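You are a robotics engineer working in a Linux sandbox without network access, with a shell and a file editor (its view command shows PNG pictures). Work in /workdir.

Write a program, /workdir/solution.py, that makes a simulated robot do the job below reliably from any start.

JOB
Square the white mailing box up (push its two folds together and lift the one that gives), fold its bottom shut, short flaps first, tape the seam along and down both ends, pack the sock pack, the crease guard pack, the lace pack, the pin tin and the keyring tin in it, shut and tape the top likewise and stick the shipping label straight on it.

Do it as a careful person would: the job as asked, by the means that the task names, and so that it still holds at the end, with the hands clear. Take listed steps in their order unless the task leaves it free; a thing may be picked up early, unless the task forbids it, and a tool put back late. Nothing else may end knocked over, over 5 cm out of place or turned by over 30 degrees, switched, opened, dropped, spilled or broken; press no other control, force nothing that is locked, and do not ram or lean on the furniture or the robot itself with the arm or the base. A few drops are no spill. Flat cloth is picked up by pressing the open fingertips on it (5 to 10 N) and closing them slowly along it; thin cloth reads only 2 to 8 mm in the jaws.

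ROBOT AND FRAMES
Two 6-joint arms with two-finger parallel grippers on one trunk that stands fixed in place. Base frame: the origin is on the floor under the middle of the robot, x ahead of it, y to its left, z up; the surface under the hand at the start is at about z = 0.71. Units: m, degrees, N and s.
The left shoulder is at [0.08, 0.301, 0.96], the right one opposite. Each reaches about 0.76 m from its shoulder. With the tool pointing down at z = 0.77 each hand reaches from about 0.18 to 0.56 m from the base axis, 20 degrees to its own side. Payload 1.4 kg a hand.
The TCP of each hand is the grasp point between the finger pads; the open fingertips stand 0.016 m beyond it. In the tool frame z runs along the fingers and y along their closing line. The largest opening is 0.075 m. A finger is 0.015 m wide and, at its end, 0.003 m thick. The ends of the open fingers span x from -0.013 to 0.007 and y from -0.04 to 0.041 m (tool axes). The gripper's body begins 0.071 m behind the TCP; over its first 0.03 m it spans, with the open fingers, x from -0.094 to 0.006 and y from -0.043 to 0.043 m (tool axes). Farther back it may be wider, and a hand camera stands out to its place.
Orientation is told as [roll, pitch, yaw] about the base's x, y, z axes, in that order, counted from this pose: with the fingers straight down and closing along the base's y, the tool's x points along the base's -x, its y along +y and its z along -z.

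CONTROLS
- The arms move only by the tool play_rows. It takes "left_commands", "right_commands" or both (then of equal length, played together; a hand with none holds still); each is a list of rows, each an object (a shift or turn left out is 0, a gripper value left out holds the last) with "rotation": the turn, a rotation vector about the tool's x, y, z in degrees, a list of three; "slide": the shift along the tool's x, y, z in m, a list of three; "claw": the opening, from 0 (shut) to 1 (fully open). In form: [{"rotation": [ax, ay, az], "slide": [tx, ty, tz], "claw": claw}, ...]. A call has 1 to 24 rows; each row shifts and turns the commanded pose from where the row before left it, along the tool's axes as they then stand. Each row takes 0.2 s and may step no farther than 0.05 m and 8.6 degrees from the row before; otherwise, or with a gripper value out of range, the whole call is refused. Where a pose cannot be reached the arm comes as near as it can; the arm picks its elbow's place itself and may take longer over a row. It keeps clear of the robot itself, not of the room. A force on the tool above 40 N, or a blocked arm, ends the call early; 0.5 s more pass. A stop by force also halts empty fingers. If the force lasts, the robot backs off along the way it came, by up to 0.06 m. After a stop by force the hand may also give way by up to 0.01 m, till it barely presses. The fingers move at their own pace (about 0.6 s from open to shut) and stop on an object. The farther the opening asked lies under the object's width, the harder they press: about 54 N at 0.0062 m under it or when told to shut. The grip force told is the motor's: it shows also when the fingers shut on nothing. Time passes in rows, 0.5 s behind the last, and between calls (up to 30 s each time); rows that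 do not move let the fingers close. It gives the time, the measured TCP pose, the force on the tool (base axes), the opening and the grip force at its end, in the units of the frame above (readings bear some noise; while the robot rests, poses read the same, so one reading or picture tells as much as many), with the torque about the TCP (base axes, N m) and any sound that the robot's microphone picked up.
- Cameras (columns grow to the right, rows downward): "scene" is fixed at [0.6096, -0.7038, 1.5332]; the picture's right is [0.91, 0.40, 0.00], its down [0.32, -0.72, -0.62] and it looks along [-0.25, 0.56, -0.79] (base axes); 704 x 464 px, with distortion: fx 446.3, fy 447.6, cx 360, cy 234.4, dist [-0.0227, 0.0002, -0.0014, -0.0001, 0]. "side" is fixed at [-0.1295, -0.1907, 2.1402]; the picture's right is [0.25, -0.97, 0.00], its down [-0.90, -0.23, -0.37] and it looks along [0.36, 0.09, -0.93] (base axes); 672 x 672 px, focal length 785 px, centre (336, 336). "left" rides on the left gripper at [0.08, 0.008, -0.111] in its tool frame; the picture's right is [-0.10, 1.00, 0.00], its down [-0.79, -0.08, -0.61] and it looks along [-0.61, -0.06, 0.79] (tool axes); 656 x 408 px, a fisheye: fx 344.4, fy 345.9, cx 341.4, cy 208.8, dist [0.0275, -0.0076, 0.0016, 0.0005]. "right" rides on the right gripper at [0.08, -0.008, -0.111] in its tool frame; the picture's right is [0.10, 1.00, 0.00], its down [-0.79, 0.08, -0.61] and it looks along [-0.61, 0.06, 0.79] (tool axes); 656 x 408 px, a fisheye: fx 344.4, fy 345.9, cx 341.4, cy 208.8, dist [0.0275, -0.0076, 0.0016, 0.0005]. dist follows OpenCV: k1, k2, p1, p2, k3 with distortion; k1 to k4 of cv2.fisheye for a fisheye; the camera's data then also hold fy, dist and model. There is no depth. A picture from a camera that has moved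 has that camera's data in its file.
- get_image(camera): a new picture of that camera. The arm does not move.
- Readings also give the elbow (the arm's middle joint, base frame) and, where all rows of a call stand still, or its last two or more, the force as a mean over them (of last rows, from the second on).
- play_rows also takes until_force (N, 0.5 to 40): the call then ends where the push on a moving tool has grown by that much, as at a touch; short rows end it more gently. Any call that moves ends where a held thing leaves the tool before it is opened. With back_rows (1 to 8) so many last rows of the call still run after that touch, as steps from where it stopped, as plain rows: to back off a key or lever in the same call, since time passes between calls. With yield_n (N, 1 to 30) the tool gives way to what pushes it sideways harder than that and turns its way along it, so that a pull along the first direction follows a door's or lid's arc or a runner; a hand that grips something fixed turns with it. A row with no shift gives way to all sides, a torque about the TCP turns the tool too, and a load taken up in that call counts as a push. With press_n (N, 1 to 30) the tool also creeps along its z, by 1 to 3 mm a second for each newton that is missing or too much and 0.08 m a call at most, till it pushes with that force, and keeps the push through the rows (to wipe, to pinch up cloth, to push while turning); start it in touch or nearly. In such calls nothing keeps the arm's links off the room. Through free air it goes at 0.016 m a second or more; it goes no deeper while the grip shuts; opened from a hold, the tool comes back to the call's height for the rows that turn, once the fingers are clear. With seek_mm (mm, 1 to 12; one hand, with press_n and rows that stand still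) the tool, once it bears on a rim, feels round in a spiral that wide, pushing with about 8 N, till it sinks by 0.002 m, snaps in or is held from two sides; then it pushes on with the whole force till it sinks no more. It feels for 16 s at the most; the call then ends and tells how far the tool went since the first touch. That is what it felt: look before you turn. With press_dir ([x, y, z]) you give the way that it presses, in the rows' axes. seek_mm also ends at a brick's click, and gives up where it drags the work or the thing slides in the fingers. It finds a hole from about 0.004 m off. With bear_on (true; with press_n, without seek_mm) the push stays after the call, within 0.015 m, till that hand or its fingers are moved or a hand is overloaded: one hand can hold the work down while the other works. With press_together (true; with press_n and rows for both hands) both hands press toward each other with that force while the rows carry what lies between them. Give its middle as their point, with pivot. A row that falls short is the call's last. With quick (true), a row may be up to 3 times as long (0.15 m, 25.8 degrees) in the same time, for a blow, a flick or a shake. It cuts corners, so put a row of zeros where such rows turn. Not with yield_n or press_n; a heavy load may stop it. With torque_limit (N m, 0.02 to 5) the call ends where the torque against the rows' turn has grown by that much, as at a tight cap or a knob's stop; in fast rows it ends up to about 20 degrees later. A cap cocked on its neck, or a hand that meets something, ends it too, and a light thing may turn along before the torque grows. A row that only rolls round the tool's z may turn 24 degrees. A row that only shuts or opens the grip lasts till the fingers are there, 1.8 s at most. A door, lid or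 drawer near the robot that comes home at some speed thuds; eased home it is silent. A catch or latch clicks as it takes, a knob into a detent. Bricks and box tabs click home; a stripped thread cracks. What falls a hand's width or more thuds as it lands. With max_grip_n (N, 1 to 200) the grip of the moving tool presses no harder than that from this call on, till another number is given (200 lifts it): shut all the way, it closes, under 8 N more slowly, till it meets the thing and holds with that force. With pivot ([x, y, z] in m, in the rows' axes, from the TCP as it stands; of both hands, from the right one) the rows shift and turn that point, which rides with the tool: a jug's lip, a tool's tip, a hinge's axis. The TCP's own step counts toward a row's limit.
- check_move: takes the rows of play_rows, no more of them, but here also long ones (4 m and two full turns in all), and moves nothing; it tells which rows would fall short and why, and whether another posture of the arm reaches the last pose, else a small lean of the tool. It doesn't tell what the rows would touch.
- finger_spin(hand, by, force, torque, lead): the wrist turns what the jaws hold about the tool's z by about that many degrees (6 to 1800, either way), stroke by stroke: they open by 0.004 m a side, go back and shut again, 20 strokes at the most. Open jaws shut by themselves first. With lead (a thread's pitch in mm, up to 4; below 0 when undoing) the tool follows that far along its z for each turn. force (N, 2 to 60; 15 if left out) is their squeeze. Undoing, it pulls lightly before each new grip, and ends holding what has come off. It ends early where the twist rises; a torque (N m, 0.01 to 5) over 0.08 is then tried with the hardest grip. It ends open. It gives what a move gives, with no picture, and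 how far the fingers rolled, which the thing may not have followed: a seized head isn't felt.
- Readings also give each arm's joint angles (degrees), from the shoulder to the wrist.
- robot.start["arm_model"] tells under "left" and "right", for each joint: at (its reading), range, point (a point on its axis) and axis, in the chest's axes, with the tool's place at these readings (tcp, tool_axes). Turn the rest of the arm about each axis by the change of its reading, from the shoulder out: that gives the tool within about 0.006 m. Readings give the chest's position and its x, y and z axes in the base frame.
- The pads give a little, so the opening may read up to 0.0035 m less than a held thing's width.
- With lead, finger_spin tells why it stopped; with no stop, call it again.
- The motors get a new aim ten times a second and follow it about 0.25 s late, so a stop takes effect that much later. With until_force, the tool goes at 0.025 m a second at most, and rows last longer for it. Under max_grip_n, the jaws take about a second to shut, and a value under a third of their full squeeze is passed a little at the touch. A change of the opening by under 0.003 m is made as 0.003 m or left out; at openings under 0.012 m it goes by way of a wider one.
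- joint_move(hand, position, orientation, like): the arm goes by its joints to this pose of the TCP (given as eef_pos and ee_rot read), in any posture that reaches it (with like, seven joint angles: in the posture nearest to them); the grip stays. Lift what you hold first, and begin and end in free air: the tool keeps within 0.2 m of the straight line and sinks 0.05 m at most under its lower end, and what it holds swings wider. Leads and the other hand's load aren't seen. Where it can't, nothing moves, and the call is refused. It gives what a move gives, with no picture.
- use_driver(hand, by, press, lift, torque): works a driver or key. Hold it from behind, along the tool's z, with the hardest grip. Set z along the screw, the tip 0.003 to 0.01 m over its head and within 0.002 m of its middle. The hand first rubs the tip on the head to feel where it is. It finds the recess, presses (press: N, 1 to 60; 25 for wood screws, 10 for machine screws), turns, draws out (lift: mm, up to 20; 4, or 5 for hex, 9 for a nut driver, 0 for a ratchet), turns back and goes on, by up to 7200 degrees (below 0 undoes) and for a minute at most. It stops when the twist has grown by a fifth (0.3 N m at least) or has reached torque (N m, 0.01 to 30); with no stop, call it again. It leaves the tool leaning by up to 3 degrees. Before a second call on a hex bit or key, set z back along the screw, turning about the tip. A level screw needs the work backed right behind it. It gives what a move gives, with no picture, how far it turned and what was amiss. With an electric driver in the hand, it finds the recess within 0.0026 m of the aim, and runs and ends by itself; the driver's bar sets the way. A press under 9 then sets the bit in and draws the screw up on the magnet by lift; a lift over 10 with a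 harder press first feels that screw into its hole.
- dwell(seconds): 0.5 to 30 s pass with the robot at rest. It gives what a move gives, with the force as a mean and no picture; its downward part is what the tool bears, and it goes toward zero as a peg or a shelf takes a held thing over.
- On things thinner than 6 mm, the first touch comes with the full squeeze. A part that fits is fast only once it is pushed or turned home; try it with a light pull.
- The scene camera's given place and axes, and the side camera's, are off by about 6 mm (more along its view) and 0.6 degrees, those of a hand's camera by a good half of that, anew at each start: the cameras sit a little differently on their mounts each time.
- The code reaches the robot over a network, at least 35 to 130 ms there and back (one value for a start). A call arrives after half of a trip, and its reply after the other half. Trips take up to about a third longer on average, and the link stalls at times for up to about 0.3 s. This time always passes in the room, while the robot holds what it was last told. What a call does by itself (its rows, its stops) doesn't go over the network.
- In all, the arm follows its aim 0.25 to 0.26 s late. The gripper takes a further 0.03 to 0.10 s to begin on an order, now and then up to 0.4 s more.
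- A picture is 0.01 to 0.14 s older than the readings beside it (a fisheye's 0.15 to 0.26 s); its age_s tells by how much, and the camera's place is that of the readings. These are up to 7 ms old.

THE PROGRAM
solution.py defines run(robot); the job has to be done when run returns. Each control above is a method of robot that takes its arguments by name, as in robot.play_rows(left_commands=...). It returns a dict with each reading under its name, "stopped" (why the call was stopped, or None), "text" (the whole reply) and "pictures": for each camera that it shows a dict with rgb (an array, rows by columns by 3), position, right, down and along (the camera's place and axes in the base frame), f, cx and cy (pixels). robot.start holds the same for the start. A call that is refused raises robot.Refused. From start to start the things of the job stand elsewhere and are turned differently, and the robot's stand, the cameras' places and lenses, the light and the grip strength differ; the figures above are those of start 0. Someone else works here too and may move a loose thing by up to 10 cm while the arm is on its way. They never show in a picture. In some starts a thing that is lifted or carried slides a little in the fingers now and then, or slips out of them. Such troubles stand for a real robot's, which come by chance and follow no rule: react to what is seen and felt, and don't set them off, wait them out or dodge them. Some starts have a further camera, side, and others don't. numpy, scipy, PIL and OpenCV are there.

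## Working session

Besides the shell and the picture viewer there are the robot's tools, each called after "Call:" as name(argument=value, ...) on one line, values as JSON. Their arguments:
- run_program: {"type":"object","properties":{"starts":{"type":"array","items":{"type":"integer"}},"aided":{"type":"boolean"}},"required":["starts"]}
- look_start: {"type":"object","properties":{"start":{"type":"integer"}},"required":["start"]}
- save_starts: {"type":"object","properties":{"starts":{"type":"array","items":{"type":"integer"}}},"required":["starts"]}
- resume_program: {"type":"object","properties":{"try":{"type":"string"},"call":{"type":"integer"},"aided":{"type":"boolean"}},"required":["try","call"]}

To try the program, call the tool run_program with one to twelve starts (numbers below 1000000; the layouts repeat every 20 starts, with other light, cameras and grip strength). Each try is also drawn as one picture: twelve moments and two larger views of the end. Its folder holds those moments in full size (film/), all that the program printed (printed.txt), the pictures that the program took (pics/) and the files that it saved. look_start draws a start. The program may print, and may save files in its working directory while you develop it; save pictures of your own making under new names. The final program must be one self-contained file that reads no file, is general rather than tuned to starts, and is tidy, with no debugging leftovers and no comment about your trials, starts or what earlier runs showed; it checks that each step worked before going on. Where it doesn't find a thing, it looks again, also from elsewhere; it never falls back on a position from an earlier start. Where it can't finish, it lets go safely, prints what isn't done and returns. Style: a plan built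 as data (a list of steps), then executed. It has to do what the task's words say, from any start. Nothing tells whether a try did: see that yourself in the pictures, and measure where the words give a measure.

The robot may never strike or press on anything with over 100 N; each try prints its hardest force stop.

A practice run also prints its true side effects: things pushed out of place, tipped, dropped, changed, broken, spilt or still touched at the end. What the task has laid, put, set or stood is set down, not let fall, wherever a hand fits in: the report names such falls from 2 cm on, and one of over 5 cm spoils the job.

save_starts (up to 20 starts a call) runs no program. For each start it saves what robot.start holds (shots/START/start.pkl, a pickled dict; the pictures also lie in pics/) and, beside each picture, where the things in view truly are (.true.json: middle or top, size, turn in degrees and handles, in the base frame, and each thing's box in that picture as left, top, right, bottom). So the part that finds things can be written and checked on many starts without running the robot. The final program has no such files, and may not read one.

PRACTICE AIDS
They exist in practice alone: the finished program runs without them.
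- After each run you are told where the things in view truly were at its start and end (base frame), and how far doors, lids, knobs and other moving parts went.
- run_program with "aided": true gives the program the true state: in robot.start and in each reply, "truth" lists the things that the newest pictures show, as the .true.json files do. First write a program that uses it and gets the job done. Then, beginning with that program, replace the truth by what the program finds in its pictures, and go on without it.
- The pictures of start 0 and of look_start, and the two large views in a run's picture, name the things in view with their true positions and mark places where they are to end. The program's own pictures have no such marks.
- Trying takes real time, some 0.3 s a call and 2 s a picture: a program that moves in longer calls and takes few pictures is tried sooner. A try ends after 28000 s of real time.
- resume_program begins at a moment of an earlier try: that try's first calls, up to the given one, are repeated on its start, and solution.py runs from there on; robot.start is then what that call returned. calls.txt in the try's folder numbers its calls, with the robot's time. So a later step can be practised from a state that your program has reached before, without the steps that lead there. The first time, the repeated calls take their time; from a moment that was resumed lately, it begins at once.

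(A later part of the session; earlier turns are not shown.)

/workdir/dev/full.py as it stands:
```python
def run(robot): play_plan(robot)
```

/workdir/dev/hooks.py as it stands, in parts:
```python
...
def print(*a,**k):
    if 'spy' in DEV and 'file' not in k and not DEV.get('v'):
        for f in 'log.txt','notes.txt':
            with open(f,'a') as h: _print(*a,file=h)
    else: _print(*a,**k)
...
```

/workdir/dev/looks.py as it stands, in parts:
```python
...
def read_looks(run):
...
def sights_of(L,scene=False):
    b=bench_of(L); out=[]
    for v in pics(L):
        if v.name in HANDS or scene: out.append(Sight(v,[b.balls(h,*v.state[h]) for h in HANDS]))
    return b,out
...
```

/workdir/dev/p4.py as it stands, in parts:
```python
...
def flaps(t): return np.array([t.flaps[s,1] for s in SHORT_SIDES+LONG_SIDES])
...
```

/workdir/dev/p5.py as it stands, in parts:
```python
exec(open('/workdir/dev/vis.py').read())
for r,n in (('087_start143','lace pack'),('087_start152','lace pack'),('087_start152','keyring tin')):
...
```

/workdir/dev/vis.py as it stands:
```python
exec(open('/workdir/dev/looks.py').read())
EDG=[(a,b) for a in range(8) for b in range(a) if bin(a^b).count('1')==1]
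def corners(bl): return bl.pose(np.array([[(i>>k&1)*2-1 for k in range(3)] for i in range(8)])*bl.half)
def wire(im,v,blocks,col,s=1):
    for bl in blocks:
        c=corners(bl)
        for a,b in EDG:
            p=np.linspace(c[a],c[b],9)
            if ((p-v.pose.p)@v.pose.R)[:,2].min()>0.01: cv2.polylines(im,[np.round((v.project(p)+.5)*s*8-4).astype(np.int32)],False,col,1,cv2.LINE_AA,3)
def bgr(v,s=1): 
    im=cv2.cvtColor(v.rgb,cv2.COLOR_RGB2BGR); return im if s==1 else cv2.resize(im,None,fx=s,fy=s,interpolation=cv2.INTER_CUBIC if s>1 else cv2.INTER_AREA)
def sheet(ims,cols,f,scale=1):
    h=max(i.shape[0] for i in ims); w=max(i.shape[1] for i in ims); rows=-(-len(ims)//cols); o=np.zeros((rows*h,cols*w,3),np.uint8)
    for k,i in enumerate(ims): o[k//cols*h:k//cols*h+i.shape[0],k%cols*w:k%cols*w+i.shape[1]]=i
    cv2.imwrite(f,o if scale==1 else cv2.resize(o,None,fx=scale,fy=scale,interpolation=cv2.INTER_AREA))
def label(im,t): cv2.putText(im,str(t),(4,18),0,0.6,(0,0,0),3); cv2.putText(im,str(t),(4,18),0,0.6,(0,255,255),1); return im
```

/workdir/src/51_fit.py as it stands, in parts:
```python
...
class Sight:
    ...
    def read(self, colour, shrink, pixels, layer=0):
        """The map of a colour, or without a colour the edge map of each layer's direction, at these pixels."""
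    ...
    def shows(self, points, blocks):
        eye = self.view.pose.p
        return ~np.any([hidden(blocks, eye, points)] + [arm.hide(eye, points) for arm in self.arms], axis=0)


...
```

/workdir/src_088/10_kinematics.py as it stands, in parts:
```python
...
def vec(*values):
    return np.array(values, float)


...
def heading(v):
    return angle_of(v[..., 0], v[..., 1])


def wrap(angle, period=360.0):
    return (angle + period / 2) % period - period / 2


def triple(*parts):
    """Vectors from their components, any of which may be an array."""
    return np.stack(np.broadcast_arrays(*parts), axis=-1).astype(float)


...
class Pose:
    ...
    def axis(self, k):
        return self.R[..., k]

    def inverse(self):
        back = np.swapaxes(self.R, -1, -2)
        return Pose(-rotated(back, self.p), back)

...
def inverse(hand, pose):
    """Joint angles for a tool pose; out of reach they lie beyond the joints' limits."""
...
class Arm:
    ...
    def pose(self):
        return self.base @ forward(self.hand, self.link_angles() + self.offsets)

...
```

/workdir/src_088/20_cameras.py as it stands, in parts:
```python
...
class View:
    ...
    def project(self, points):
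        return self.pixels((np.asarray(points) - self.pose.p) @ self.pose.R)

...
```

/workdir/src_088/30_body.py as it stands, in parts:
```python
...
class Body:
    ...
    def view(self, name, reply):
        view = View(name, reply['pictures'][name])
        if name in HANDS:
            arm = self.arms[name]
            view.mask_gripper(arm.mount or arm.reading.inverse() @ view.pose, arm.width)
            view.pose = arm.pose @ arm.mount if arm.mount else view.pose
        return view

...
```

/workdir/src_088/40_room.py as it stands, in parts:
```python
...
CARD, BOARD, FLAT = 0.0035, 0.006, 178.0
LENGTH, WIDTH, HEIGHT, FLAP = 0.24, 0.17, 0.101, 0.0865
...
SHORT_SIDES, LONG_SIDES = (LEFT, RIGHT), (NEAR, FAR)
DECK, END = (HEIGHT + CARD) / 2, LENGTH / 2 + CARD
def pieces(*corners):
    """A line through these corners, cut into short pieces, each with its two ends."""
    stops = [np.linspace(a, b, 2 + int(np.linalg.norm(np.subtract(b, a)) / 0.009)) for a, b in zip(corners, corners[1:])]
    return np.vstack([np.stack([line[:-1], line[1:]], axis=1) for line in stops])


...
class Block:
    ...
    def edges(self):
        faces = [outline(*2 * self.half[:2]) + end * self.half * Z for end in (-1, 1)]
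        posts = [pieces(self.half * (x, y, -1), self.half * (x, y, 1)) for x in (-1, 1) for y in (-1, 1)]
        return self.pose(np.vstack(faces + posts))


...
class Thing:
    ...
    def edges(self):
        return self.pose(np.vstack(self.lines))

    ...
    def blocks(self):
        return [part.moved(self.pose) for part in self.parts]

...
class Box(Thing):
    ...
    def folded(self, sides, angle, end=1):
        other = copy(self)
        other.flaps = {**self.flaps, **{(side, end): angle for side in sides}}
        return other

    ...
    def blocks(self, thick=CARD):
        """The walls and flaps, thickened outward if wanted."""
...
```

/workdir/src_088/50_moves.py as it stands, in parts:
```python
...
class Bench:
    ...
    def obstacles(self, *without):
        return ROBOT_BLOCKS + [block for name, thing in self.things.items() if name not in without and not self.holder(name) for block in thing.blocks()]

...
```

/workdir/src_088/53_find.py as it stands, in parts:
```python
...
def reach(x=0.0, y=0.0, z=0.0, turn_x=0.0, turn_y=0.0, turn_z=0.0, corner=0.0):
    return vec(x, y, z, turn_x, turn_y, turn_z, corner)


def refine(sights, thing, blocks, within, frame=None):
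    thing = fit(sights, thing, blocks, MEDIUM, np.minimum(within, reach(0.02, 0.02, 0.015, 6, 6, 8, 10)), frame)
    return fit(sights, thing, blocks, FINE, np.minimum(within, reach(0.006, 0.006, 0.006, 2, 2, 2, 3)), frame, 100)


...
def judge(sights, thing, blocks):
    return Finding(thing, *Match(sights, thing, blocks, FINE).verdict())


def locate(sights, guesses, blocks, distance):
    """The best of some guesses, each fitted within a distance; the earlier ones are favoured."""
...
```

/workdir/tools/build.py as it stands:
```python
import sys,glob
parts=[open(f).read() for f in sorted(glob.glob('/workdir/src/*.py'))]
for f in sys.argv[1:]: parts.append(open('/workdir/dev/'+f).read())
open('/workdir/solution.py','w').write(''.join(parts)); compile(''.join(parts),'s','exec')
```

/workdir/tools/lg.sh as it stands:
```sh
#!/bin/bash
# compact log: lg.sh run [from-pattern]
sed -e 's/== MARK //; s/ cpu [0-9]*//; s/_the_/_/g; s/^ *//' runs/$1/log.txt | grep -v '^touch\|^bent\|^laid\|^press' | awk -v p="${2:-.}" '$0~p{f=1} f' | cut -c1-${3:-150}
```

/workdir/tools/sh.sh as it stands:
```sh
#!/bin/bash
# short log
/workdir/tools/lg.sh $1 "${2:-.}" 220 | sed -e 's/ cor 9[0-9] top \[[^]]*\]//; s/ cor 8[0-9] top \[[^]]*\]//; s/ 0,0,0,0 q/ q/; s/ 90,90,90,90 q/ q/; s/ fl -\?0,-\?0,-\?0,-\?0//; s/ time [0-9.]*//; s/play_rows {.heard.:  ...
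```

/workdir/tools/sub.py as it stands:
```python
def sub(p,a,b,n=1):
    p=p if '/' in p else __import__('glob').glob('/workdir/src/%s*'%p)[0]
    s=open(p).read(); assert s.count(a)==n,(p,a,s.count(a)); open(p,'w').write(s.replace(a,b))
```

View /tmp/a.png

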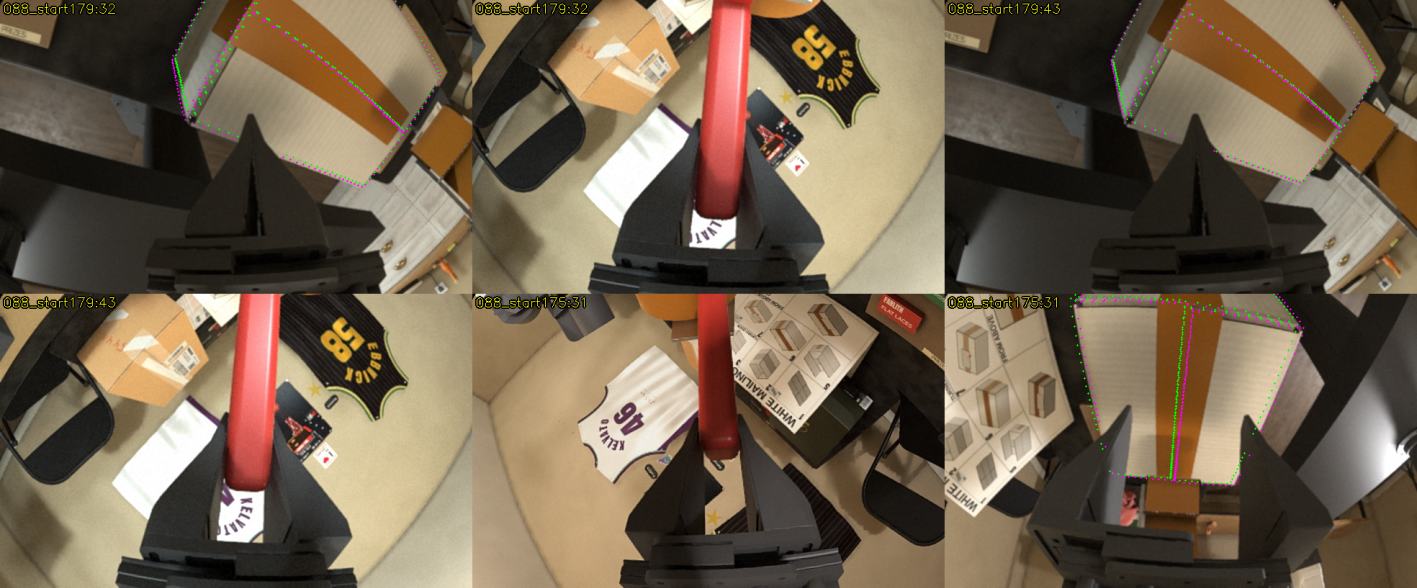

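```bash
cd /workdir && sed -n 1,20p src/40_room.py && sed -n 115,200p src/40_room.py
```

```text
# ---------------------------------------------------------------- shapes of the box, the arms and the room

CARD, BOARD, FLAT = 0.0035, 0.006, 178.0
LENGTH, WIDTH, HEIGHT, FLAP = 0.24, 0.17, 0.101, 0.0865
LEFT, RIGHT, NEAR, FAR = (1, 0), (-1, 0), (0, 1), (0, -1)
SHORT_SIDES, LONG_SIDES = (LEFT, RIGHT), (NEAR, FAR)
DECK, END = (HEIGHT + CARD) / 2, LENGTH / 2 + CARD


def pieces(*corners):
    """A line through these corners, cut into short pieces, each with its two ends."""
    stops = [np.linspace(a, b, 2 + int(np.linalg.norm(np.subtract(b, a)) / 0.009)) for a, b in zip(corners, corners[1:])]
    return np.vstack([np.stack([line[:-1], line[1:]], axis=1) for line in stops])


def ring(radius, z):
    angles = np.linspace(0, 360, 25)
    return triple(radius * cos(angles), radius * sin(angles), z)
class Box(Thing):
    """The mailing box. Its pose lies in its middle, with x along the length and z through the open ends.

    A side is (±1, 0) for a short wall and (0, ±1) for a long one; an end is -1 or 1, along z.
    `corner` is the angle between the walls, and a flap's angle is 0 when it is straight and 90 when it is shut."""
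    turning, least_quality = 50, 0.07

    def __init__(self, pose, corner=90.0):
        self.pose, self.corner, self.top_end = pose, corner, 1
        self.flaps = {(side, end): 0.0 for side in SHORT_SIDES + LONG_SIDES for end in (-1, 1)}

    @property
    def top(self):
        """The direction in which the top of the box points."""
        return self.top_end * self.pose.axis(2)

    def folded(self, sides, angle, end=1):
        other = copy(self)
        other.flaps = {**self.flaps, **{(side, end): angle for side in sides}}
        return other

    def sheared(self, corner):
        other = copy(self)
        other.corner = corner
        return other

    def upright(self):
        """The same box, told with its z up if it stands on its head."""
        if self.pose.R[2, 2] > -0.7:
            return self
        other = Box(self.pose @ Pose(R=rx(180)), 180 - self.corner)
        other.flaps = {(side, end): self.flaps[(side[0], -side[1]), -end] for side, end in self.flaps}
        other.top_end = -self.top_end
        return other

    def resting(self, centre, R):
        """Its pose when it has these axes and touches the table."""
        return Pose((*centre[:2], TABLE - self.at(Pose(R=R)).points()[:, 2].min()), R)

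    def guesses(self):
        """Standing, its flaps may be a stage behind or ahead; lying with both ends open, it may have any corner."""
        if self.top[0] > 0.7:
            others = [self.sheared(corner) for corner in (FLAT - 10, 145.0, 120.0, 95.0) if abs(corner - self.corner) > 12]
            return [self] + [box.at(box.resting(box.pose.p, box.pose.R)) for box in others]
        stages = [self.folded(SHORT_SIDES, short).folded(LONG_SIDES, long) for short, long in ((0.0, 0.0), (90.0, 0.0), (90.0, 53.0), (90.0, 90.0))]
        gaps = [sum(abs(stage.flaps[key] - angle) for key, angle in self.flaps.items()) for stage in stages]
        return [self] + [stage for stage, gap in zip(stages, gaps) if 25 < gap < 200 and self.pose.R[2, 2] > 0.7]

    def tippings(self):
        """The box as it is, and tipped over either way."""
        tipped = sorted((self.sheared(90.0).at(self.pose @ Pose(R=rx(angle))) for angle in (90, -90)), key=lambda box: box.top @ (Z - X))
        return [self] + [box.at(box.resting(box.pose.p, box.pose.R)).upright() for box in tipped]

    def wall(self, side):
        """The middle of a wall's inner face, with x along the wall and y outward; its length and its height."""
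        across = vec(cos(self.corner), sin(self.corner), 0)
        along = across * side[0] if side[0] else -X * side[1]
        centre = side[0] * LENGTH / 2 * X + side[1] * WIDTH / 2 * across
        frame = Pose(centre, np.column_stack([-along, cross(Z, -along), Z]))
        return self.pose @ frame, WIDTH if side[0] else LENGTH, HEIGHT - 2 * CARD * abs(side[0])

    def flap(self, side, end, angle=None):
        """The middle of a flap's crease, with x along the crease, y outward and z toward the flap's edge."""
        frame, _, height = self.wall(side)
        angle = self.flaps[side, end] if angle is None else angle
        return frame @ Pose((0, CARD / 2, end * height / 2), ry(90 - 90 * end) @ rx(angle))

    def blocks(self, thick=CARD):
        """The walls and flaps, thickened outward if wanted."""
        out = []
        for side in SHORT_SIDES + LONG_SIDES:
            frame, length, height = self.wall(side)
            out.append(Block(frame @ Pose(thick / 2 * Y), (length, thick, height)))
            out += [Block(self.flap(side, end) @ Pose((0, (thick - CARD) / 2, FLAP / 2)), (length, thick, FLAP)) for end in (-1, 1)]
        return out

    def edges(self):
        lines = []
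        for side in SHORT_SIDES + LONG_SIDES:
            frame, length, height = self.wall(side)
            flaps = {end: self.flap(side, end) for end in (-1, 1)}
            rim = pieces(*triple(vec(-1, -1, 1, 1) * length / 2, 0, vec(0, FLAP, FLAP, 0)))
            lines += [frame(pieces((x, y, -height / 2), (x, y, height / 2))) for x in (-length / 2, length / 2) for y in (0, CARD)]
            lines += [flap(rim + y * Y) for flap in flaps.values() for y in (-CARD / 2, CARD / 2)]
            lines += [flap(pieces((-length / 2, CARD / 2, 0), (length / 2, CARD / 2, 0))) for end, flap in flaps.items() if abs(self.flaps[side, end]) > 15]
        return np.vstack(lines)
```

```bash
cd /workdir && tools/sh.sh 088_start172 "top_up" | head -40; echo; tools/sh.sh 088_start163 "take_label"; grep -h "feeder\|print" runs/088*/notes.txt | grep -v MARK | cut -c1-130
```

```text
turn_box_top_up#0 c534
clamp right [-96.  14.   2.  15.] -0.101
confirm #37 box here 2 62/346 around 0 71 belief err -29 3 -27 -0.7 cor -1 BAD
find #38 box 0.357 -0.000 0.799 yaw 90.4 q 0.35 w 486 err -18 0 -26 -0.5 cor 1 BAD
turn_box_top_up#1 c554
clamp right [-96.  12.   3.  15.] -0.09917
clamp right [-108.   15.   -0.   15.] -0.6587
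confirm #39 box here 1 46/188 around 3 52 belief err -18 0 -26 -0.5 cor 1 BAD
find #40 box 0.332 0.016 0.763 yaw 89.8 2,0,0,0 q 0.35 w 573 err -13 5 -12 -0.8 cor -0 fl 2,0,-1,-1 BAD
set_box_on_work_spot#0 c576
confirm #41 box here 0 184/557 around 1 181 belief err -13 5 -12 -0.8 cor -0 fl 2,0,-1,-1 BAD
find #42 box 0.350 -0.000 0.762 yaw 89.6 0,0,0,2 q 0.30 w 554 err -7 1 -13 -0.7 cor -0 fl -1,-0,-1,1 BAD
pack_sock_pack#0 c594
!! 609 1141.3 play_rows {'stopped in row 1 (left hand)': 'the held thing left the tool; the commanded pose is now the measured one'} stopped in row 1 (left hand): the held thing left the tool; the commanded pose is now t
pack the sock pack: a move was cut short (stopped in row 1 (left hand): the held thing left the tool; the commanded pose is now the measured one)
find #44 sock pack 0.397 0.471 0.735 yaw -91.5 q 0.42 w 126 err -0 2 0 -0.5
pack_sock_pack#1 c617
confirm #46 box here 3 123/367 around 2 121 belief err -7 1 -13 -0.7 cor -0 fl -1,-0,-1,1 BAD
find #47 sock pack 0.385 -0.018 0.769 yaw 93.7 q 0.19 w 139 err -5 -3 33 -0.3 BAD
pack_crease_guard_pack#0 c653
packing crease guard pack [81.9 -6.  -0.1  0.1  0.9  0.1  0.2  0.   9.9  0.2] -0.9018
pack the crease guard pack: the left hand cannot reach where it has to go
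find #48 crease guard pack 0.302 0.477 0.733 yaw -90.7 q 0.41 w 127 err 2 2 0 -0.7
pack_crease_guard_pack#1 c660
packing crease guard pack [81.9 -6.  -0.1  0.1  0.9  0.1  0.2  0.   9.9  0.2] -0.9018
pack the crease guard pack: the left hand cannot reach where it has to go
find #49 crease guard pack 0.301 0.477 0.733 yaw -90.5 q 0.41 w 128 err 1 2 0 -0.5
pack_crease_guard_pack#2 c666
packing crease guard pack [81.9 -6.  -0.1  0.1  0.9  0.1  0.2  0.   9.9  0.2] -0.9018
pack the crease guard pack: the left hand cannot reach where it has to go
find #50 crease guard pack 0.302 0.477 0.733 yaw -90.1 q 0.41 w 130 err 2 2 0 -0.1
pack_crease_guard_pack#3 c672
packing crease guard pack [81.9 -6.  -0.1  0.1  0.9  0.1  0.2  0.   9.9  0.2] -0.9018
pack the crease guard pack: the left hand cannot reach where it has to go
find #51 crease guard pack 0.302 0.477 0.733 yaw -90.6 q 0.40 w 130 err 2 2 0 -0.6
pack_crease_guard_pack#4 c678
packing crease guard pack [81.9 -6.  -0.1  0.1  0.9  0.1  0.2  0.   9.9  0.2] -0.9018
pack the crease guard pack: the left hand cannot reach where it has to go
find #52 crease guard pack 0.301 0.478 0.733 yaw -90.1 q 0.41 w 130 err 1 3 0 -0.1
stopped c684

take_label#0 c1010
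find #77 label feeder 0.519 -0.559 0.791 yaw 0.5 q 0.39 w 173 err -1 3 -0 0.5
feeder 0.037
stick_label_on#0 c1031
stick the label on: the box is not where it was
stick_label_on#1 c1038
posture left [-22.   0.   0.] -1.274
stick the label on: the left hand finds no posture for its work
stick_label_on#2 c1041
posture left [-22.   0.   0.] -1.274
stick the label on: the left hand finds no posture for its work
stopped c1044
33 stock label feeder 396 903.9
33 {'box': 'err -2 -0 -2 -0.1 cor 0 fl 0,0,0,0', 'prize board': 'err -4 -0 0 0.2', 'sock pack': 'err -3 1 0 0.3', 'crease guard pa
1013 find #77 label feeder 0.519 -0.559 0.791 yaw 0.5 q 0.39 w 173 err -1 3 -0 0.5
    find #77 label feeder 0.519 -0.559 0.791 yaw 0.5 q 0.39 w 173 err -1 3 -0 0.5
1018 confirm #78 label feeder here 3 133/308 around 3 133 belief err -1 3 -0 0.5
1031 feeder 0.037
    feeder 0.037
33 stock label feeder 349.9 981.2
33 {'box': 'err 1 -6 0 -0.0 cor -0 fl 0,0,0,0', 'prize board': 'err 0 -3 0 0.0', 'sock pack': 'err 0 -2 0 -0.4', 'crease guard pac
939 find #70 label feeder 0.383 -0.631 0.791 yaw -3.3 q 0.29 w 184 err 6 -4 -0 -1.3
    find #70 label feeder 0.383 -0.631 0.791 yaw -3.3 q 0.29 w 184 err 6 -4 -0 -1.3
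943 confirm #71 label feeder here 1 109/305 around 1 109 belief err 6 -4 -0 -1.3
956 feeder 0.006568
    feeder 0.006568
33 stock label feeder 338.2 829.5
33 {'box': 'err -3 -0 -0 -0.2 cor -0 fl 0,0,0,0', 'prize board': 'err -4 -1 0 0.3', 'sock pack': 'err -3 -1 0 -0.3', 'crease guard
33 stock label feeder 433.7 1155
33 {'box': 'err -3 -3 1 0.0 cor -0 fl 0,-0,0,0', 'prize board': 'err -3 -2 0 -0.3', 'sock pack': 'err -3 -2 -0 0.0', 'crease guard
941 find #70 label feeder 0.472 -0.478 0.791 yaw -4.3 q 0.33 w 166 err 2 1 -0 -0.3
    find #70 label feeder 0.472 -0.478 0.791 yaw -4.3 q 0.33 w 166 err 2 1 -0 -0.3
945 confirm #71 label feeder here 1 111/313 around 1 112 belief err 2 1 -0 -0.3
954 feeder 0.006322
    feeder 0.006322
33 stock label feeder 572.3 1291
33 {'box': 'err -3 0 0 -0.2 cor -0 fl 0,0,0,0', 'prize board': 'err -1 2 0 -0.3', 'sock pack': 'err 0 1 0 -0.2', 'crease guard pac
33 stock label feeder 325.3 899.6
33 {'box': 'err -3 1 -0 0.2 cor -0 fl 0,0,0,0', 'prize board': 'err -2 1 0 0.4', 'sock pack': 'err -4 1 0 0.5', 'crease guard pack
33 stock label feeder 531.3 1239
33 {'box': 'err 1 -2 -1 -0.2 cor 0 fl 0,0,0,0', 'prize board': 'err 4 -1 0 -0.2', 'sock pack': 'err 2 1 0 0.4', 'crease guard pack
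944 find #72 label feeder 0.524 -0.464 0.791 yaw -5.2 q 0.41 w 178 err 0 1 -0 -0.2
    find #72 label feeder 0.524 -0.464 0.791 yaw -5.2 q 0.41 w 178 err 0 1 -0 -0.2
948 confirm #73 label feeder here 2 115/309 around 1 116 belief err 0 1 -0 -0.2
959 feeder 0
    feeder 0
993 print 0.1184
    print 0.1184
33 stock label feeder 652.3 1531
33 {'box': 'err -2 3 1 -0.3 cor -0 fl 0,0,0,0', 'prize board': 'err -0 -0 0 -0.4', 'sock pack': 'err 1 1 0 -0.1', 'crease guard pa
```

```bash
cd /workdir && for s in 165 167 169 177 163; do echo "=== $s"; tools/sh.sh 088_start$s | awk '/^[a-z_]+#[1-9]/{print;next} /^find|^wide/{ if ($0 ~ / q 0\.(0|1[0-9])| q -/) print; next} /^confirm|^[a-z_]+#0|^survey$|^feeder/{next} {print}' | cut -c1-150; done
```

```text
=== 165
tape ??????99999999999999999999600000000000000000000000000000000000
tape 9999999999999999999999999999999999999999??????????????????????
tape 99999999999999999999999999999999999999999999999999999989999999
find #35 sock pack 0.384 -0.046 0.735 yaw 93.7 q 0.18 w 105 err -1 -2 -1 -0.3
packing pin tin [ 25.    2.4  -0.1  -0.    0.1   0.5 -14.8  -0.1  -0.1  19.4] -0.08648
!! 770 1498.7 'snap, rip'
tape ??????99999999999999999999400000000000000000000000000000000000
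tape 99999989999999999999999999999999999999999999999999999999??????
find #69 box 0.352 -0.032 0.764 yaw 86.1 90,90,90,90 q 0.18 w 453 err -1 -1 2 0.3 cor -2 fl -1,0,-0,-0
tape 99999959999999999999999999999999999999999999999999999999999999
stick the label on: the box has been moved
set the box on the work spot: the box has been moved
find #74 box 0.368 -0.029 0.764 yaw 94.1 86,76,36,0 q 0.06 w 235 err 14 1 2 8.3 cor -9 fl -5,-14,-54,-90 BAD
wide #75 box 0.377 -0.032 0.764 yaw 85.6 90,90,90,90 q 0.16 w 783 err 24 -2 2 -0.2 cor 0 fl -1,0,-0,-0 BAD
find #76 box 0.377 -0.034 0.764 yaw 86.0 90,90,90,90 q 0.10 w 210 err 24 -3 2 0.2 cor -0 fl -1,0,-0,-0 BAD
tape ??????0333333333333?????33333333333333333333333333333355??????
stick_label_on#1 c1002
find #78 box 0.464 -0.027 0.764 yaw 86.8 82,82,92,90 q 0.07 w 445 err 111 2 1 0.7 cor 7 fl -9,-8,2,-0 BAD
find #79 box 0.555 0.001 0.761 yaw 73.6 86,80,0,36 q -0.05 w 270 err 203 31 -1 -12.6 cor -0 fl -5,-10,-90,-54 BAD
wide #80 box 0.352 -0.033 0.764 yaw 86.4 90,90,53,53 q 0.05 w 839 err -0 -4 1 0.2 cor 1 fl -1,0,-37,-37 BAD
find #81 box 0.463 -0.026 0.763 yaw 87.1 76,86,92,80 q 0.02 w 418 err 111 4 1 0.9 cor 10 fl -15,-4,2,-10 BAD
stopped c1066
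=== 167
fold the short bottom flaps: a flap is jammed
!! 258 477.4 play_rows {'stopped in row 24 (right hand)': 'the arm was blocked; the commanded pose is now the measured one'} stopped in row 24 (right 
take the tape gun in the left hand: a move was cut short (stopped in row 24 (right hand): the arm was blocked; the commanded pose is now the measured 
take_tape_gun_in_left_hand#1 c263
tape ??????99999999999999999999951000000000000000000000000000000000
!! 334 620.7 play_rows {'stopped in row 20 (right hand)': 'the arm was blocked; the commanded pose is now the measured one'} stopped in row 20 (right 
take the tape gun in the right hand: a move was cut short (stopped in row 20 (right hand): the arm was blocked; the commanded pose is now the measured
take_tape_gun_in_right_hand#1 c339
take the tape gun in the right hand: the left hand has missed the tape gun
take_tape_gun_in_right_hand#2 c383
!! 384 711.1 play_rows {'left hand out of reach, approached as far as the arm can': "row 14 (row 14: the arm can't take that pose from this posture; s
take the tape gun in the right hand: a move was cut short (left hand out of reach, approached as far as the arm can: row 14 (row 14: the arm can't tak
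take_tape_gun_in_right_hand#3 c389
tape ???9994999999999999999999999999999999999??????????????????????
tape 99999999999999999999999999999999999999999999999999999959999999
packing pin tin [ 33.7  -0.5   0.2  -0.    0.2  -0.1 -12.9  -6.9  -5.   31.1] -0.06137
fold the long top flaps: a flap is jammed
fold_long_top_flaps#1 c884
!! 956 1718.1 play_rows {'stopped in row 3 (right hand)': 'the arm was blocked; the commanded pose is now the measured one'} stopped in row 3 (right h
tape ??????2???????????????????????????????????????????????00000000
tape_left_half_of_top_seam#1 c1019
tape ??????99999999999999999999500000000000000000000000000000000000
!! 1089 1970.4 play_rows {'stopped in row 2 (right hand)': 'the arm was blocked; the commanded pose is now the measured one'} stopped in row 2 (right 
!! 1158 2106.0 'rip, snap'
tape the right half of the top seam: the tape gun ran off the box
tape 99999987999999999999999999999999999997400000000000058941??????
tape_right_half_of_top_seam#1 c1175
tape the right half of the top seam: the box has been moved
tape 999999579????????????99999999999999996400000000000359640??????
tape_right_half_of_top_seam#2 c1192
tape the right half of the top seam: the box has been moved
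tape 89999958999999999??????999999999999995300000000000369420??????
tape_right_half_of_top_seam#3 c1210
tape the right half of the top seam: the box has been moved
tape 99999967999999999999999999999999999996400000000000249740??????
stopped c1227
=== 169
tape ??????99999999999999999999000000000000000000000000000000000000
tape 999999699999?9999999999999999999999999999999999999999655??????
tape 99999979999999999999999999999999999999999999999999999996999999
find #36 crease guard pack 0.387 -0.011 0.767 yaw -86.6 q 0.10 w 150 err 70 1 34 2.4 BAD
find #41 lace pack 0.381 -0.023 0.767 yaw -85.9 q 0.19 w 131 err -1 -9 -1 1.1 BAD
tape ??????89999999999999999999930000000000000000000000000000000000
tape 99999959999999999999999999999999999999999999999999999977??????
tape 99999969999999999999999999999999999999999999999999999998776656
stick the label on: the box has been moved
stick_label_on#1 c961
posture left [-18.   0.   0.] -1.182
stick the label on: the left hand finds no posture for its work
stick_label_on#2 c964
posture left [-18.   0.   0.] -1.182
stick the label on: the left hand finds no posture for its work
stopped c967
=== 177
tape ??????999999999999999999992000000000000000000000??000000000000
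tape 999999999999????99999999999999999999??????????????????????????
tape 99999999999999999999999999999999999999999999999999999999999999
find #38 crease guard pack 0.362 -0.011 0.767 yaw -90.7 q 0.17 w 150 err -6 4 34 -2.7 BAD
wide #39 crease guard pack 0.368 -0.020 0.767 yaw -89.4 q 0.14 w 402 err 0 -5 34 -1.4 BAD
find #61 box 0.404 0.004 0.764 yaw 86.7 90,90,90,90 q 0.19 w 177 err -1 1 1 0.4 cor -0 fl -1,0,-0,-0
tape ??????99999999999999999999000000000000000000000000000000000000
!! 880 1692.3 'snap, rip, snap, rip'
tape 99999969999999999999999999999999999999999999999999999988??????
find #71 box 0.404 0.003 0.763 yaw 86.1 90,90,90,90 q 0.17 w 468 err -1 1 1 -0.1 cor -2 fl -1,0,-0,-0
tape 99999999999999999999999999999999999999999999999999999996999999
find #75 box 0.402 0.009 0.764 yaw 86.6 90,90,90,90 q 0.19 w 489 err -2 4 2 -0.5 cor 0 fl -1,0,-0,-0
print 0.1184
label [  2. -49.   0.] -2.08 0
end c994

=== 163
tape ??????99999999999999999999400000000000000000000000000000000000
tape 99999959999999????999999999999999999999999999?????????????????
tape 999999699999999999999999999999999999999999999999???99948999999
!! 479 977.3 play_rows {'stopped in row 5 (left hand)': 'the held thing left the tool; the commanded pose is now the measured one'} stopped in row 5 (
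pack the sock pack: a move was cut short (stopped in row 5 (left hand): the held thing left the tool; the commanded pose is now the measured one)
pack_sock_pack#1 c489
!! 631 1231.5 play_rows {'stopped in row 5 (left hand)': 'the held thing left the tool; the commanded pose is now the measured one'} stopped in row 5 
pack the keyring tin: a move was cut short (stopped in row 5 (left hand): the held thing left the tool; the commanded pose is now the measured one)
pack_keyring_tin#1 c639
!! 765 1471.6 play_rows {'stopped in row 7 (right hand)': 'the held thing left the tool; the commanded pose is now the measured one'} stopped in row 7
take the tape gun in the left hand: a move was cut short (stopped in row 7 (right hand): the held thing left the tool; the commanded pose is now the m
take_tape_gun_in_left_hand#1 c773
tape ??????89999999999999999999520000000000000000000000000000000000
!! 953 1830.9 'snap, rip, snap, rip, snap'
tape 999999599999?9999999999999999999999999999999999999999999??????
tape 99999999999999999999999999999999999999999999999999999999999999
stick the label on: the box is not where it was
stick_label_on#1 c1038
posture left [-22.   0.   0.] -1.274
stick the label on: the left hand finds no posture for its work
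stick_label_on#2 c1041
posture left [-22.   0.   0.] -1.274
stick the label on: the left hand finds no posture for its work
stopped c1044
```

```bash
cd /workdir && python3 - <<'EOF'
exec(open('/workdir/dev/vis.py').read())
def dots(im,s,t,bl,col):
    e=t.edges().mean(1); e=e[s.shows(e,bl+t.blocks())]
    for p in s.view.project(e): cv2.circle(im,tuple(p.round().astype(int).tolist()),1,col,-1)
ims=[]
for r,i in (165,35),(169,36),(177,38),(172,47),(169,41),(163,79),(165,69):
    L=read_looks('088_start%d'%r)[i]; b,S=sights_of(L); n=L['name']
    for s in S[:1 if n!='box' else 2]:
        im=bgr(s.view); dots(im,s,L['true'],b.obstacles(n),(0,255,0)); ims.append(label(im,(r,i,n)))
sheet(ims,3,'/tmp/a.png',0.8)
EOF
```

```text
(no output)
```

View /tmp/a.png

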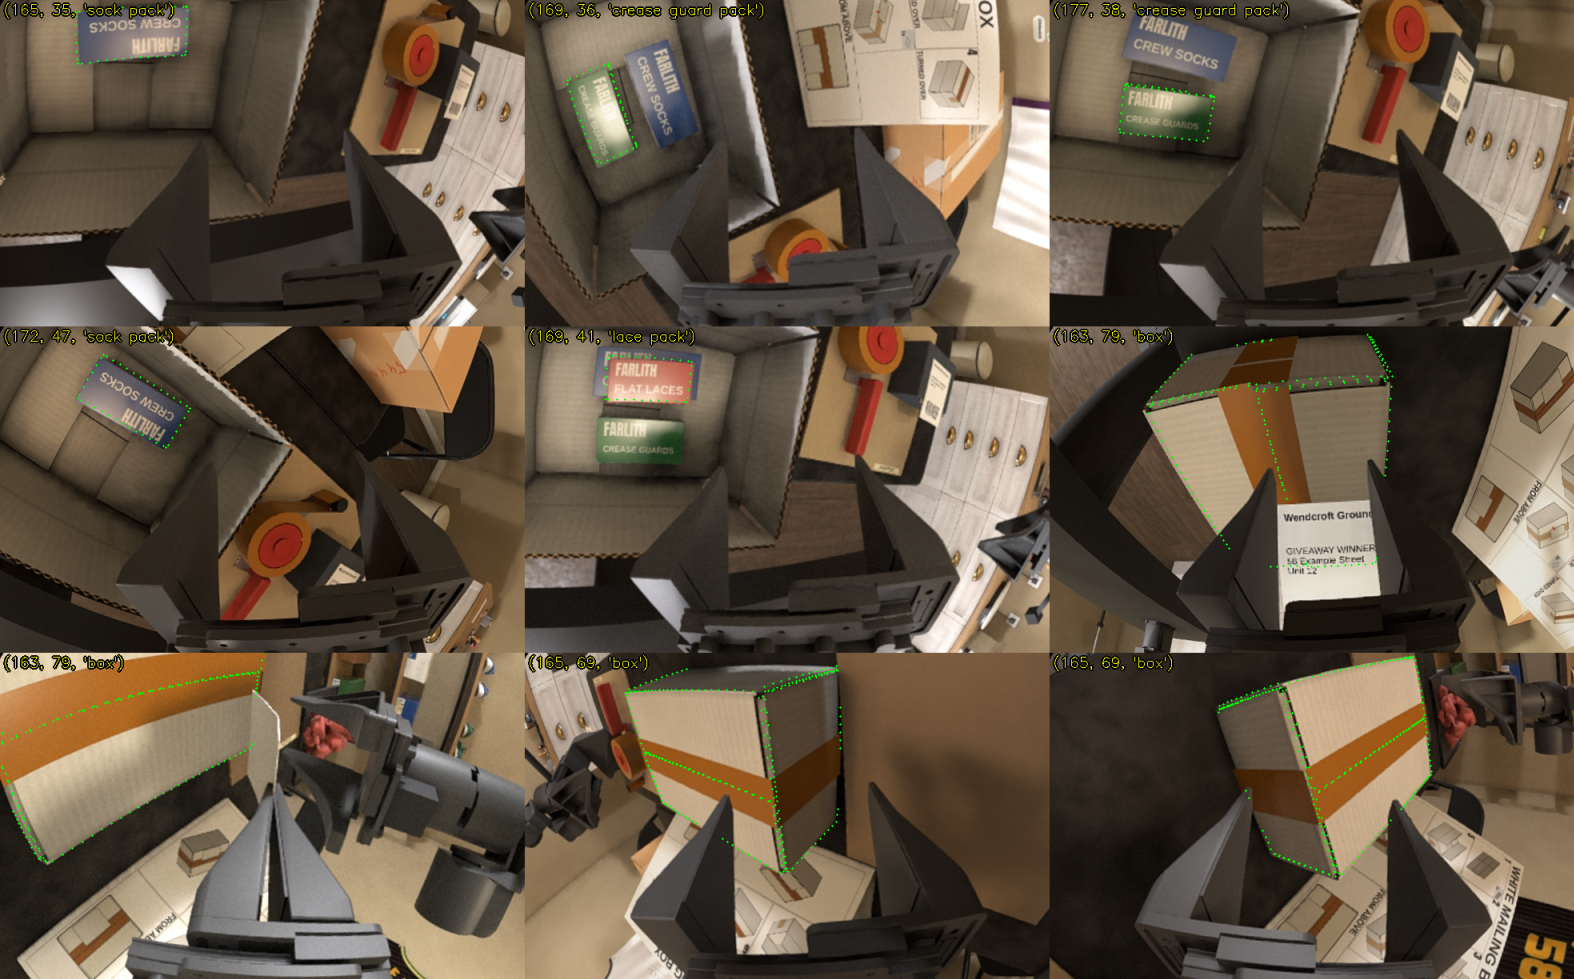

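```bash
cd /workdir && cat dev/looks.py dev/p3.py dev/p4.py && sed -n 200,232p src/40_room.py && grep -n "^def hidden" -A16 src/40_room.py
```

```text
exec(open('/workdir/dev/env.py').read())
def renew(n,t):
    if n=='box': return t
    if n in GOODS: return Item(GOODS[n],abs(t.size[1]-GOODS[n].size[1])>1e-4).at(t.pose)
    if n in BOARDS: return board(*2*t.parts[0].half[:2]).at(t.pose)
    return {GUN:GUN_SHAPE,FEEDER:FEEDER_SHAPE,'leaflet':LEAFLET_SHAPE,'table':TABLE_SHAPE}[n].at(t.pose)
def bench_of(L):
    body=Body.__new__(Body); body.arms=L['arms']; b=Bench(body); b.things=dict(L['things']); b.loads=dict(L['loads']); return b
def read_looks(run):
    d=glob.glob('/workdir/runs/%s*'%run)[0]; files=[f for f in sorted(glob.glob(d+'/pics/*.png'),key=lambda f:int(os.path.basename(f).split('_')[0])) if not os.path.basename(f).startswith('000_')]; out=[]
    with open(d+'/looks.log','rb') as h:
        while True:
            try: L=_U(h).load()
            except EOFError: break
            vs=[]
            for m in L['views']:
                v=View.__new__(View); v.__dict__.update(m); v.focal,v.centre,v.dist=map(np.float32,(v.focal,v.centre,v.dist)); v.file=files[v.index]; assert v.name in v.file,(v.name,v.file); vs.append(v)
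            L['views']=vs; out.append(L); L['things']={n:renew(n,t) for n,t in L['things'].items()}
            if L['kind']=='survey': L['true']={n:renew(n,t) for n,t in L['true'].items() if t}
            elif L['kind'] in('find','confirm','wide') and L['true']: L['true']=renew(L['name'],L['true'])
    return out
def pics(L):
    for v in L['views']:
        v.rgb=cv2.cvtColor(cv2.imread(v.file),cv2.COLOR_BGR2RGB); v.free=np.ones(v.rgb.shape[:2],np.float32)
        if v.name in HANDS: v.mask_gripper(L['arms'][v.name].mount,v.state[v.name][1])
    return L['views']
def states_of(run):
    import io
    d=glob.glob('/workdir/runs/%s*'%run)[0]; times={round(float(l.split()[1]),1) for l in open(d+'/calls.txt') if l.split()[0].isdigit()}; best=None
    def records(f,keep):
        rec=[]
        with open(f,'rb') as h:
            while True:
                try: r=pickle.load(h); rec.append(r if keep else r[:3])
                except Exception: break
        return rec
    for f in sorted(glob.glob('/workdir/state/*.log'))[::-1][:int(os.environ.get("LOGS",14))]:
        rec=records(f,0); sc=sum(round(r[1],1) in times for r in rec)-3*sum(round(r[1],1) not in times for r in rec)
        if best is None or sc>best[0]: best=(sc,f)
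    return {r[2]:(r[1],(lambda b:lambda:_U(io.BytesIO(b)).load()[1]['bench'])(r[3])) for r in records(best[1],1)}
def tape_trace(S,a,z):
    for n in range(a,z+1):
        if n in S:
            b=S[n][1](); arm=b.body.arms['left']; r=b.body.arms['right']; ins=b.box.pose.inverse(); f=lambda p:((ins(p)-DECK*Z)*1000).round().astype(int)
            g=(ins@arm.pose@TAPING_GRIP.inverse()); lead=angle_of(-g.R[2,0],-g.R[0,0])
            print(n,'aim',f(arm.target(arm.contact)),'at',f(arm.pose(arm.contact)),'lead %.0f'%lead,'push',(ins.R@arm.push).round(1),'F',(ins.R@arm.force).round(),'w%.1f'%(arm.width*1000),'R',(ins.R@r.miss*1000).round().astype(int),b.body.heard[:22] if b.body.heard!='None' else '')
def sights_of(L,scene=False):
    b=bench_of(L); out=[]
    for v in pics(L):
        if v.name in HANDS or scene: out.append(Sight(v,[b.balls(h,*v.state[h]) for h in HANDS]))
    return b,out
RUNS=sorted(os.path.basename(os.path.dirname(f)) for f in glob.glob('/workdir/runs/*/looks.log'))
def err(t,true,period=180):
    d=(t.pose.p-true.pose.p)*1000; return '%4.0f %4.0f %3.0f %5.1f'%(*d,0 if getattr(t,'round',0) else wrap(heading(t.pose.axis(0))-heading(true.pose.axis(0)),period))
exec(open('/workdir/dev/vis.py').read())
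from collections import defaultdict
R=defaultdict(list)
rng=np.random.default_rng(0)
for r in sys.argv[1:]:
    for i,L in enumerate(read_looks(r)):
        if L['kind']!='confirm' or L['true'] is None: continue
        b,S=sights_of(L); n=L['name']; t=L['things'][n]; true=L['true']
        if n=='box': true=true; t=t.at(true.pose) if t.top_end==true.top_end and t.pose.gap(true.pose)[1]<30 else true
        else: t=true
        bl=b.obstacles(n); rz_=0 if getattr(t,'round',0) else 1
        f=refine(S,t,bl,reach(.02,.02,turn_z=6*rz_)); s,w=Match(S,f,bl,FINE).verdict()
        row=[np.linalg.norm(f.pose.p-true.pose.p)*1000,abs(wrap(heading(f.pose.axis(0))-heading(true.pose.axis(0)),180))*rz_,s/max(w,1),w]
        for d in .03,.08:
            a=rng.uniform(0,360); m=t.at(t.pose.shifted(d*vec(cos(a),sin(a),0))); f=refine(S,m,bl,reach(.02,.02,turn_z=6*rz_)); s,w=Match(S,f,bl,FINE).verdict(); row+=[np.linalg.norm(f.pose.p-m.pose.p)*1000,s/max(w,1)]
        R[n[:4]+' '+L['aim'][:24]].append(row+[int(r[-3:]),i])
pickle.dump(dict(R),open('/tmp/p3_%s.pkl'%sys.argv[1],'wb'))
exec(open('/workdir/dev/vis.py').read())
import re
notes=[]
def note(*a,**k): notes.append(' '.join(map(fmt,a)))
def flaps(t): return np.array([t.flaps[s,1] for s in SHORT_SIDES+LONG_SIDES])
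rows=[]
for r in sys.argv[2:]:
    Ls=read_looks(r); before=None
    for i,L in enumerate(Ls):
        if L['kind']!='find' or L['true'] is None or not re.search(sys.argv[1],L['name']+' '+L['aim']): continue
        b,S=sights_of(L); n=L['name']; t=L['things'][n]; true=L['true']; bl=b.obstacles(n); t0=time.time(); notes.clear()
        if n=='box' and os.environ.get('OLD') and before is not None: t=before
        f=locate(S,t.tippings() if re.search('turn|tip',L['aim']) else t.guesses(),bl,.11)
        if n=='box': f=read_box(S,f.thing,bl); before=true; b.box=f.thing; tp=taped_halves(b,S)
        g=f.thing; d=np.linalg.norm(g.pose.p-true.pose.p)*1000; yaw=0 if getattr(g,'round',0) else abs(wrap(heading(g.pose.axis(0))-heading(true.pose.axis(0)),180))
        row=dict(run=r[-3:],i=i,name=n,aim=L['aim'],d=d,yaw=yaw,q=f.score/f.weight,w=f.weight,t=time.time()-t0,notes=list(notes),e=err(g,true))
        if n=='box': row.update(cor=abs(g.corner-true.corner),top=g.top@true.top,fl=flaps(g)-flaps(true),true=flaps(true),tp=tp)
        else: row.update(cor=0,top=float(np.allclose(g.size,true.size)) if n in GOODS else 1,fl=np.zeros(4),true=0)
        rows.append(row)
pickle.dump(rows,open('/tmp/p4_%s.pkl'%sys.argv[2],'wb'))
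        return np.vstack(lines)

    def paint(self):
        faces = [(block.pose, patch(2 * block.half[0], 2 * block.half[2], 3)[:, [0, 2, 1]]) for block in self.blocks()]
        return [('pale', np.vstack([pose(spots + y * Y) for pose, spots in faces for y in (-CARD / 2, CARD / 2)]), 1)]


ROBOT_BLOCKS = [block_between((-0.2, -0.433, 0.782), (0.168, 0.433, 0.858)), block_between((-0.2, -0.08, 0.7), (0.08, 0.08, 1.7)),
                *(Block(Pose(shoulder(hand) - 0.03 * Z), (0.13, 0.13, 0.15)) for hand in HANDS)]
# Balls that fill the hand, as x, y, z in the tool's axes and a radius; a finger's y counts from its pad.
FINGER_BALLS = np.array([(-0.009, 0.001, 0.012, 0.004), (0.003, 0.001, 0.012, 0.004), (-0.014, 0.005, -0.006, 0.006),
                         (0.002, 0.005, -0.006, 0.006), (-0.027, 0.01, -0.03, 0.01), (-0.002, 0.01, -0.03, 0.01),
                         (-0.073, 0.017, -0.06, 0.014), (-0.04, 0.017, -0.06, 0.014), (-0.006, 0.017, -0.06, 0.014)])
HAND_BALLS = np.array([(x, y, -0.085, 0.016) for x in (-0.08, -0.044, -0.008) for y in (-0.03, 0.03)]
                      + [(-0.044, 0, z, 0.033) for z in (-0.11, -0.14, -0.175)] + [(x, 0, -0.11, 0.013) for x in (0.01, 0.03, 0.05)]
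                      + [(0.08, 0, -0.111, 0.023)])
TIP_BALLS = 8


class Balls:
    """Balls that fill a thing: their centres, for one or many of its poses, and their radii."""

    def __init__(self, centres, radii):
        self.centres, self.radii = centres, radii

    def without_tips(self):
        return Balls(self.centres[..., TIP_BALLS:, :], self.radii[TIP_BALLS:])

    def seen_from(self, pose):
        back = pose.inverse()
        return Balls(self.centres @ np.swapaxes(back.R, -1, -2) + back.p[..., None, :], self.radii)

    def clear_of(self, blocks):
73:def hidden(blocks, eye, points):
74-    """Which points the blocks hide from the eye."""
75-    if not blocks:
76-        return np.zeros(len(points), bool)
77-    places, axes, halves = (np.array(column)[:, None] for column in zip(*((block.pose.p, block.pose.R, block.half - 0.0005) for block in blocks)))
78-    start, way = (eye - places) @ axes[:, 0], (points - eye) @ axes[:, 0] + 1e-12
79-    middle, spread = -start / way, np.abs(halves / way)
80-    return np.any(np.maximum((middle - spread).max(axis=-1), 0) < np.minimum((middle + spread).min(axis=-1), 0.997), axis=0)
81-
82-
83-class Thing:
84-    """Something rigid: its pose and, in its own axes, blocks that fill it, the edges it shows, and spots of each of its colours.
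85-
86-    It is searched for within `turning` degrees of its heading, and taken as found from `least_quality` on."""
87-    least_quality = 0.17
88-
89-    def __init__(self, parts, lines=(), turning=90, **spots):
```

```bash
cd /workdir && python3 - <<'EOF'
import sys; sys.path.insert(0,'/workdir/tools')
from sub import sub
sub('40',"DECK, END = (HEIGHT + CARD) / 2, LENGTH / 2 + CARD\n","DECK, END, TAPE = (HEIGHT + CARD) / 2, LENGTH / 2 + CARD, 0.048\n")
sub('40','''    def edges(self):
        lines = []
        for side in SHORT''','''    def edges(self):
        """On an end that is shut, the tape hides the seam and shows its own borders."""
        lines = self.card_edges()
        for end in (end for end in (-1, 1) if min(self.flaps[side, end] for side in LONG_SIDES) > 80):
            _, across, up = self.pose.inverse()(lines.mean(axis=1)).T
            borders = (pieces(*triple(vec(-1, -1, 1, 1) * (END + 0.001), y, end * (DECK + vec(-0.04, 0.001, 0.001, -0.04)))) for y in (-TAPE / 2, TAPE / 2))
            lines = np.vstack([lines[(np.abs(across) > TAPE / 2) | (end * up < DECK - 0.015)], *map(self.pose, borders)])
        return lines

    def card_edges(self):
        lines = []
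        for side in SHORT''')
EOF
python3 tools/build.py hooks.py full.py; cat > dev/p6.py <<'EOF'
exec(open('/workdir/dev/vis.py').read())
# shut boxes: confirm & find
out=[]
for r in sys.argv[1:]:
    for i,L in enumerate(read_looks(r)):
        if L['name']!='box' or L['true'] is None or L['kind'] not in('find','confirm'): continue
        true=L['true']
        if min(true.flaps[s,1] for s in LONG_SIDES)<85 or true.pose.R[2,2]<.7: continue
        b,S=sights_of(L); t=true.folded(SHORT_SIDES+LONG_SIDES,90.); bl=b.obstacles('box')
        here=judge(S,refine(S,t,bl,reach(.02,.02,turn_z=50)),bl); ar=locate(S,[t],bl,.11)
        sc=[]
        for TAPE in .044,.048,.052: sc.append(judge(S,refine(S,t,bl,reach(.006,.006,turn_z=2)),bl).score)
        TAPE=.048
        d=lambda f:np.linalg.norm(f.thing.pose.p-true.pose.p)*1000
        print(r[-3:],i,L['kind'][0],L['aim'][:22],'here %.0f %.1f q%.2f around %.0f %.2f'%(d(here),wrap(heading(here.thing.pose.axis(0))-heading(true.pose.axis(0)),180),here.score/here.weight,d(ar),ar.score/max(here.score,1)),np.round(sc).astype(int),flush=True)
EOF
(python3 dev/p6.py 088_start163 088_start165 088_start179 > /tmp/o1 & python3 dev/p6.py 088_start167 088_start169 088_start175 >/tmp/o2; wait); cat /tmp/o1 /tmp/o2 | awk '{n++; for(i=1;i<=NF;i++) if($i=="here"){d=$(i+1); q=substr($(i+3),2); a=$(i+5)}; if(d>7||q<0.25||a>8) print} END{print n}'; cat /tmp/o1 /tmp/o2 | sed 's/.*\[ *//; s/\]//' | awk '{a+=$1;b+=$2;c+=$3} END{print a,b,c}'
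```

```text
163 66 f tape the left half of  here 3 -0.0 q0.20 around 3 0.93 [36 39 32]
165 23 c tape the right half of here 3 -0.8 q0.19 around 4 0.95 [24 27 20]
165 59 f tape the left half of  here 3 -1.3 q0.12 around 2 1.40 [23 26 25]
165 77 c stick the label on here 2 0.3 q0.23 around 5 0.85 [46 54 30]
165 79 f stick the label on here 4 0.2 q0.32 around 110 0.08 [52 70 44]
167 69 f tape the left half of  here 6 -1.4 q0.10 around 6 0.93 [18 19 18]
167 71 c tape the left half of  here 5 -0.0 q0.10 around 5 0.84 [17 17 17]
167 72 f tape the left half of  here 5 -0.2 q0.22 around 6 0.93 [45 47 38]
167 77 c tape the right half of here 7 0.9 q0.16 around 3 0.86 [17 22 16]
167 80 c tape the right half of here 8 0.1 q0.23 around 5 1.03 [25 34 22]
167 83 c tape the right half of here 4 -0.3 q0.23 around 5 1.16 [23 32 22]
167 86 c tape the right half of here 4 -0.3 q0.23 around 5 1.14 [22 31 22]
169 21 c tape the right half of here 3 -0.4 q0.19 around 3 0.82 [27 27 25]
169 59 f tape the left half of  here 2 -0.6 q0.21 around 3 1.09 [39 41 34]
169 64 c tape the right half of here 1 1.2 q0.19 around 2 1.41 [19 26 19]
169 72 c stick the label on here 6 0.2 q0.23 around 1 1.01 [48 52 35]
175 16 f tape the left half of  here 4 0.2 q0.23 around 5 1.06 [58 58 56]
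175 21 c tape the right half of here 2 -0.4 q0.21 around 2 1.02 [29 30 25]
73
5620 6184 4842
```

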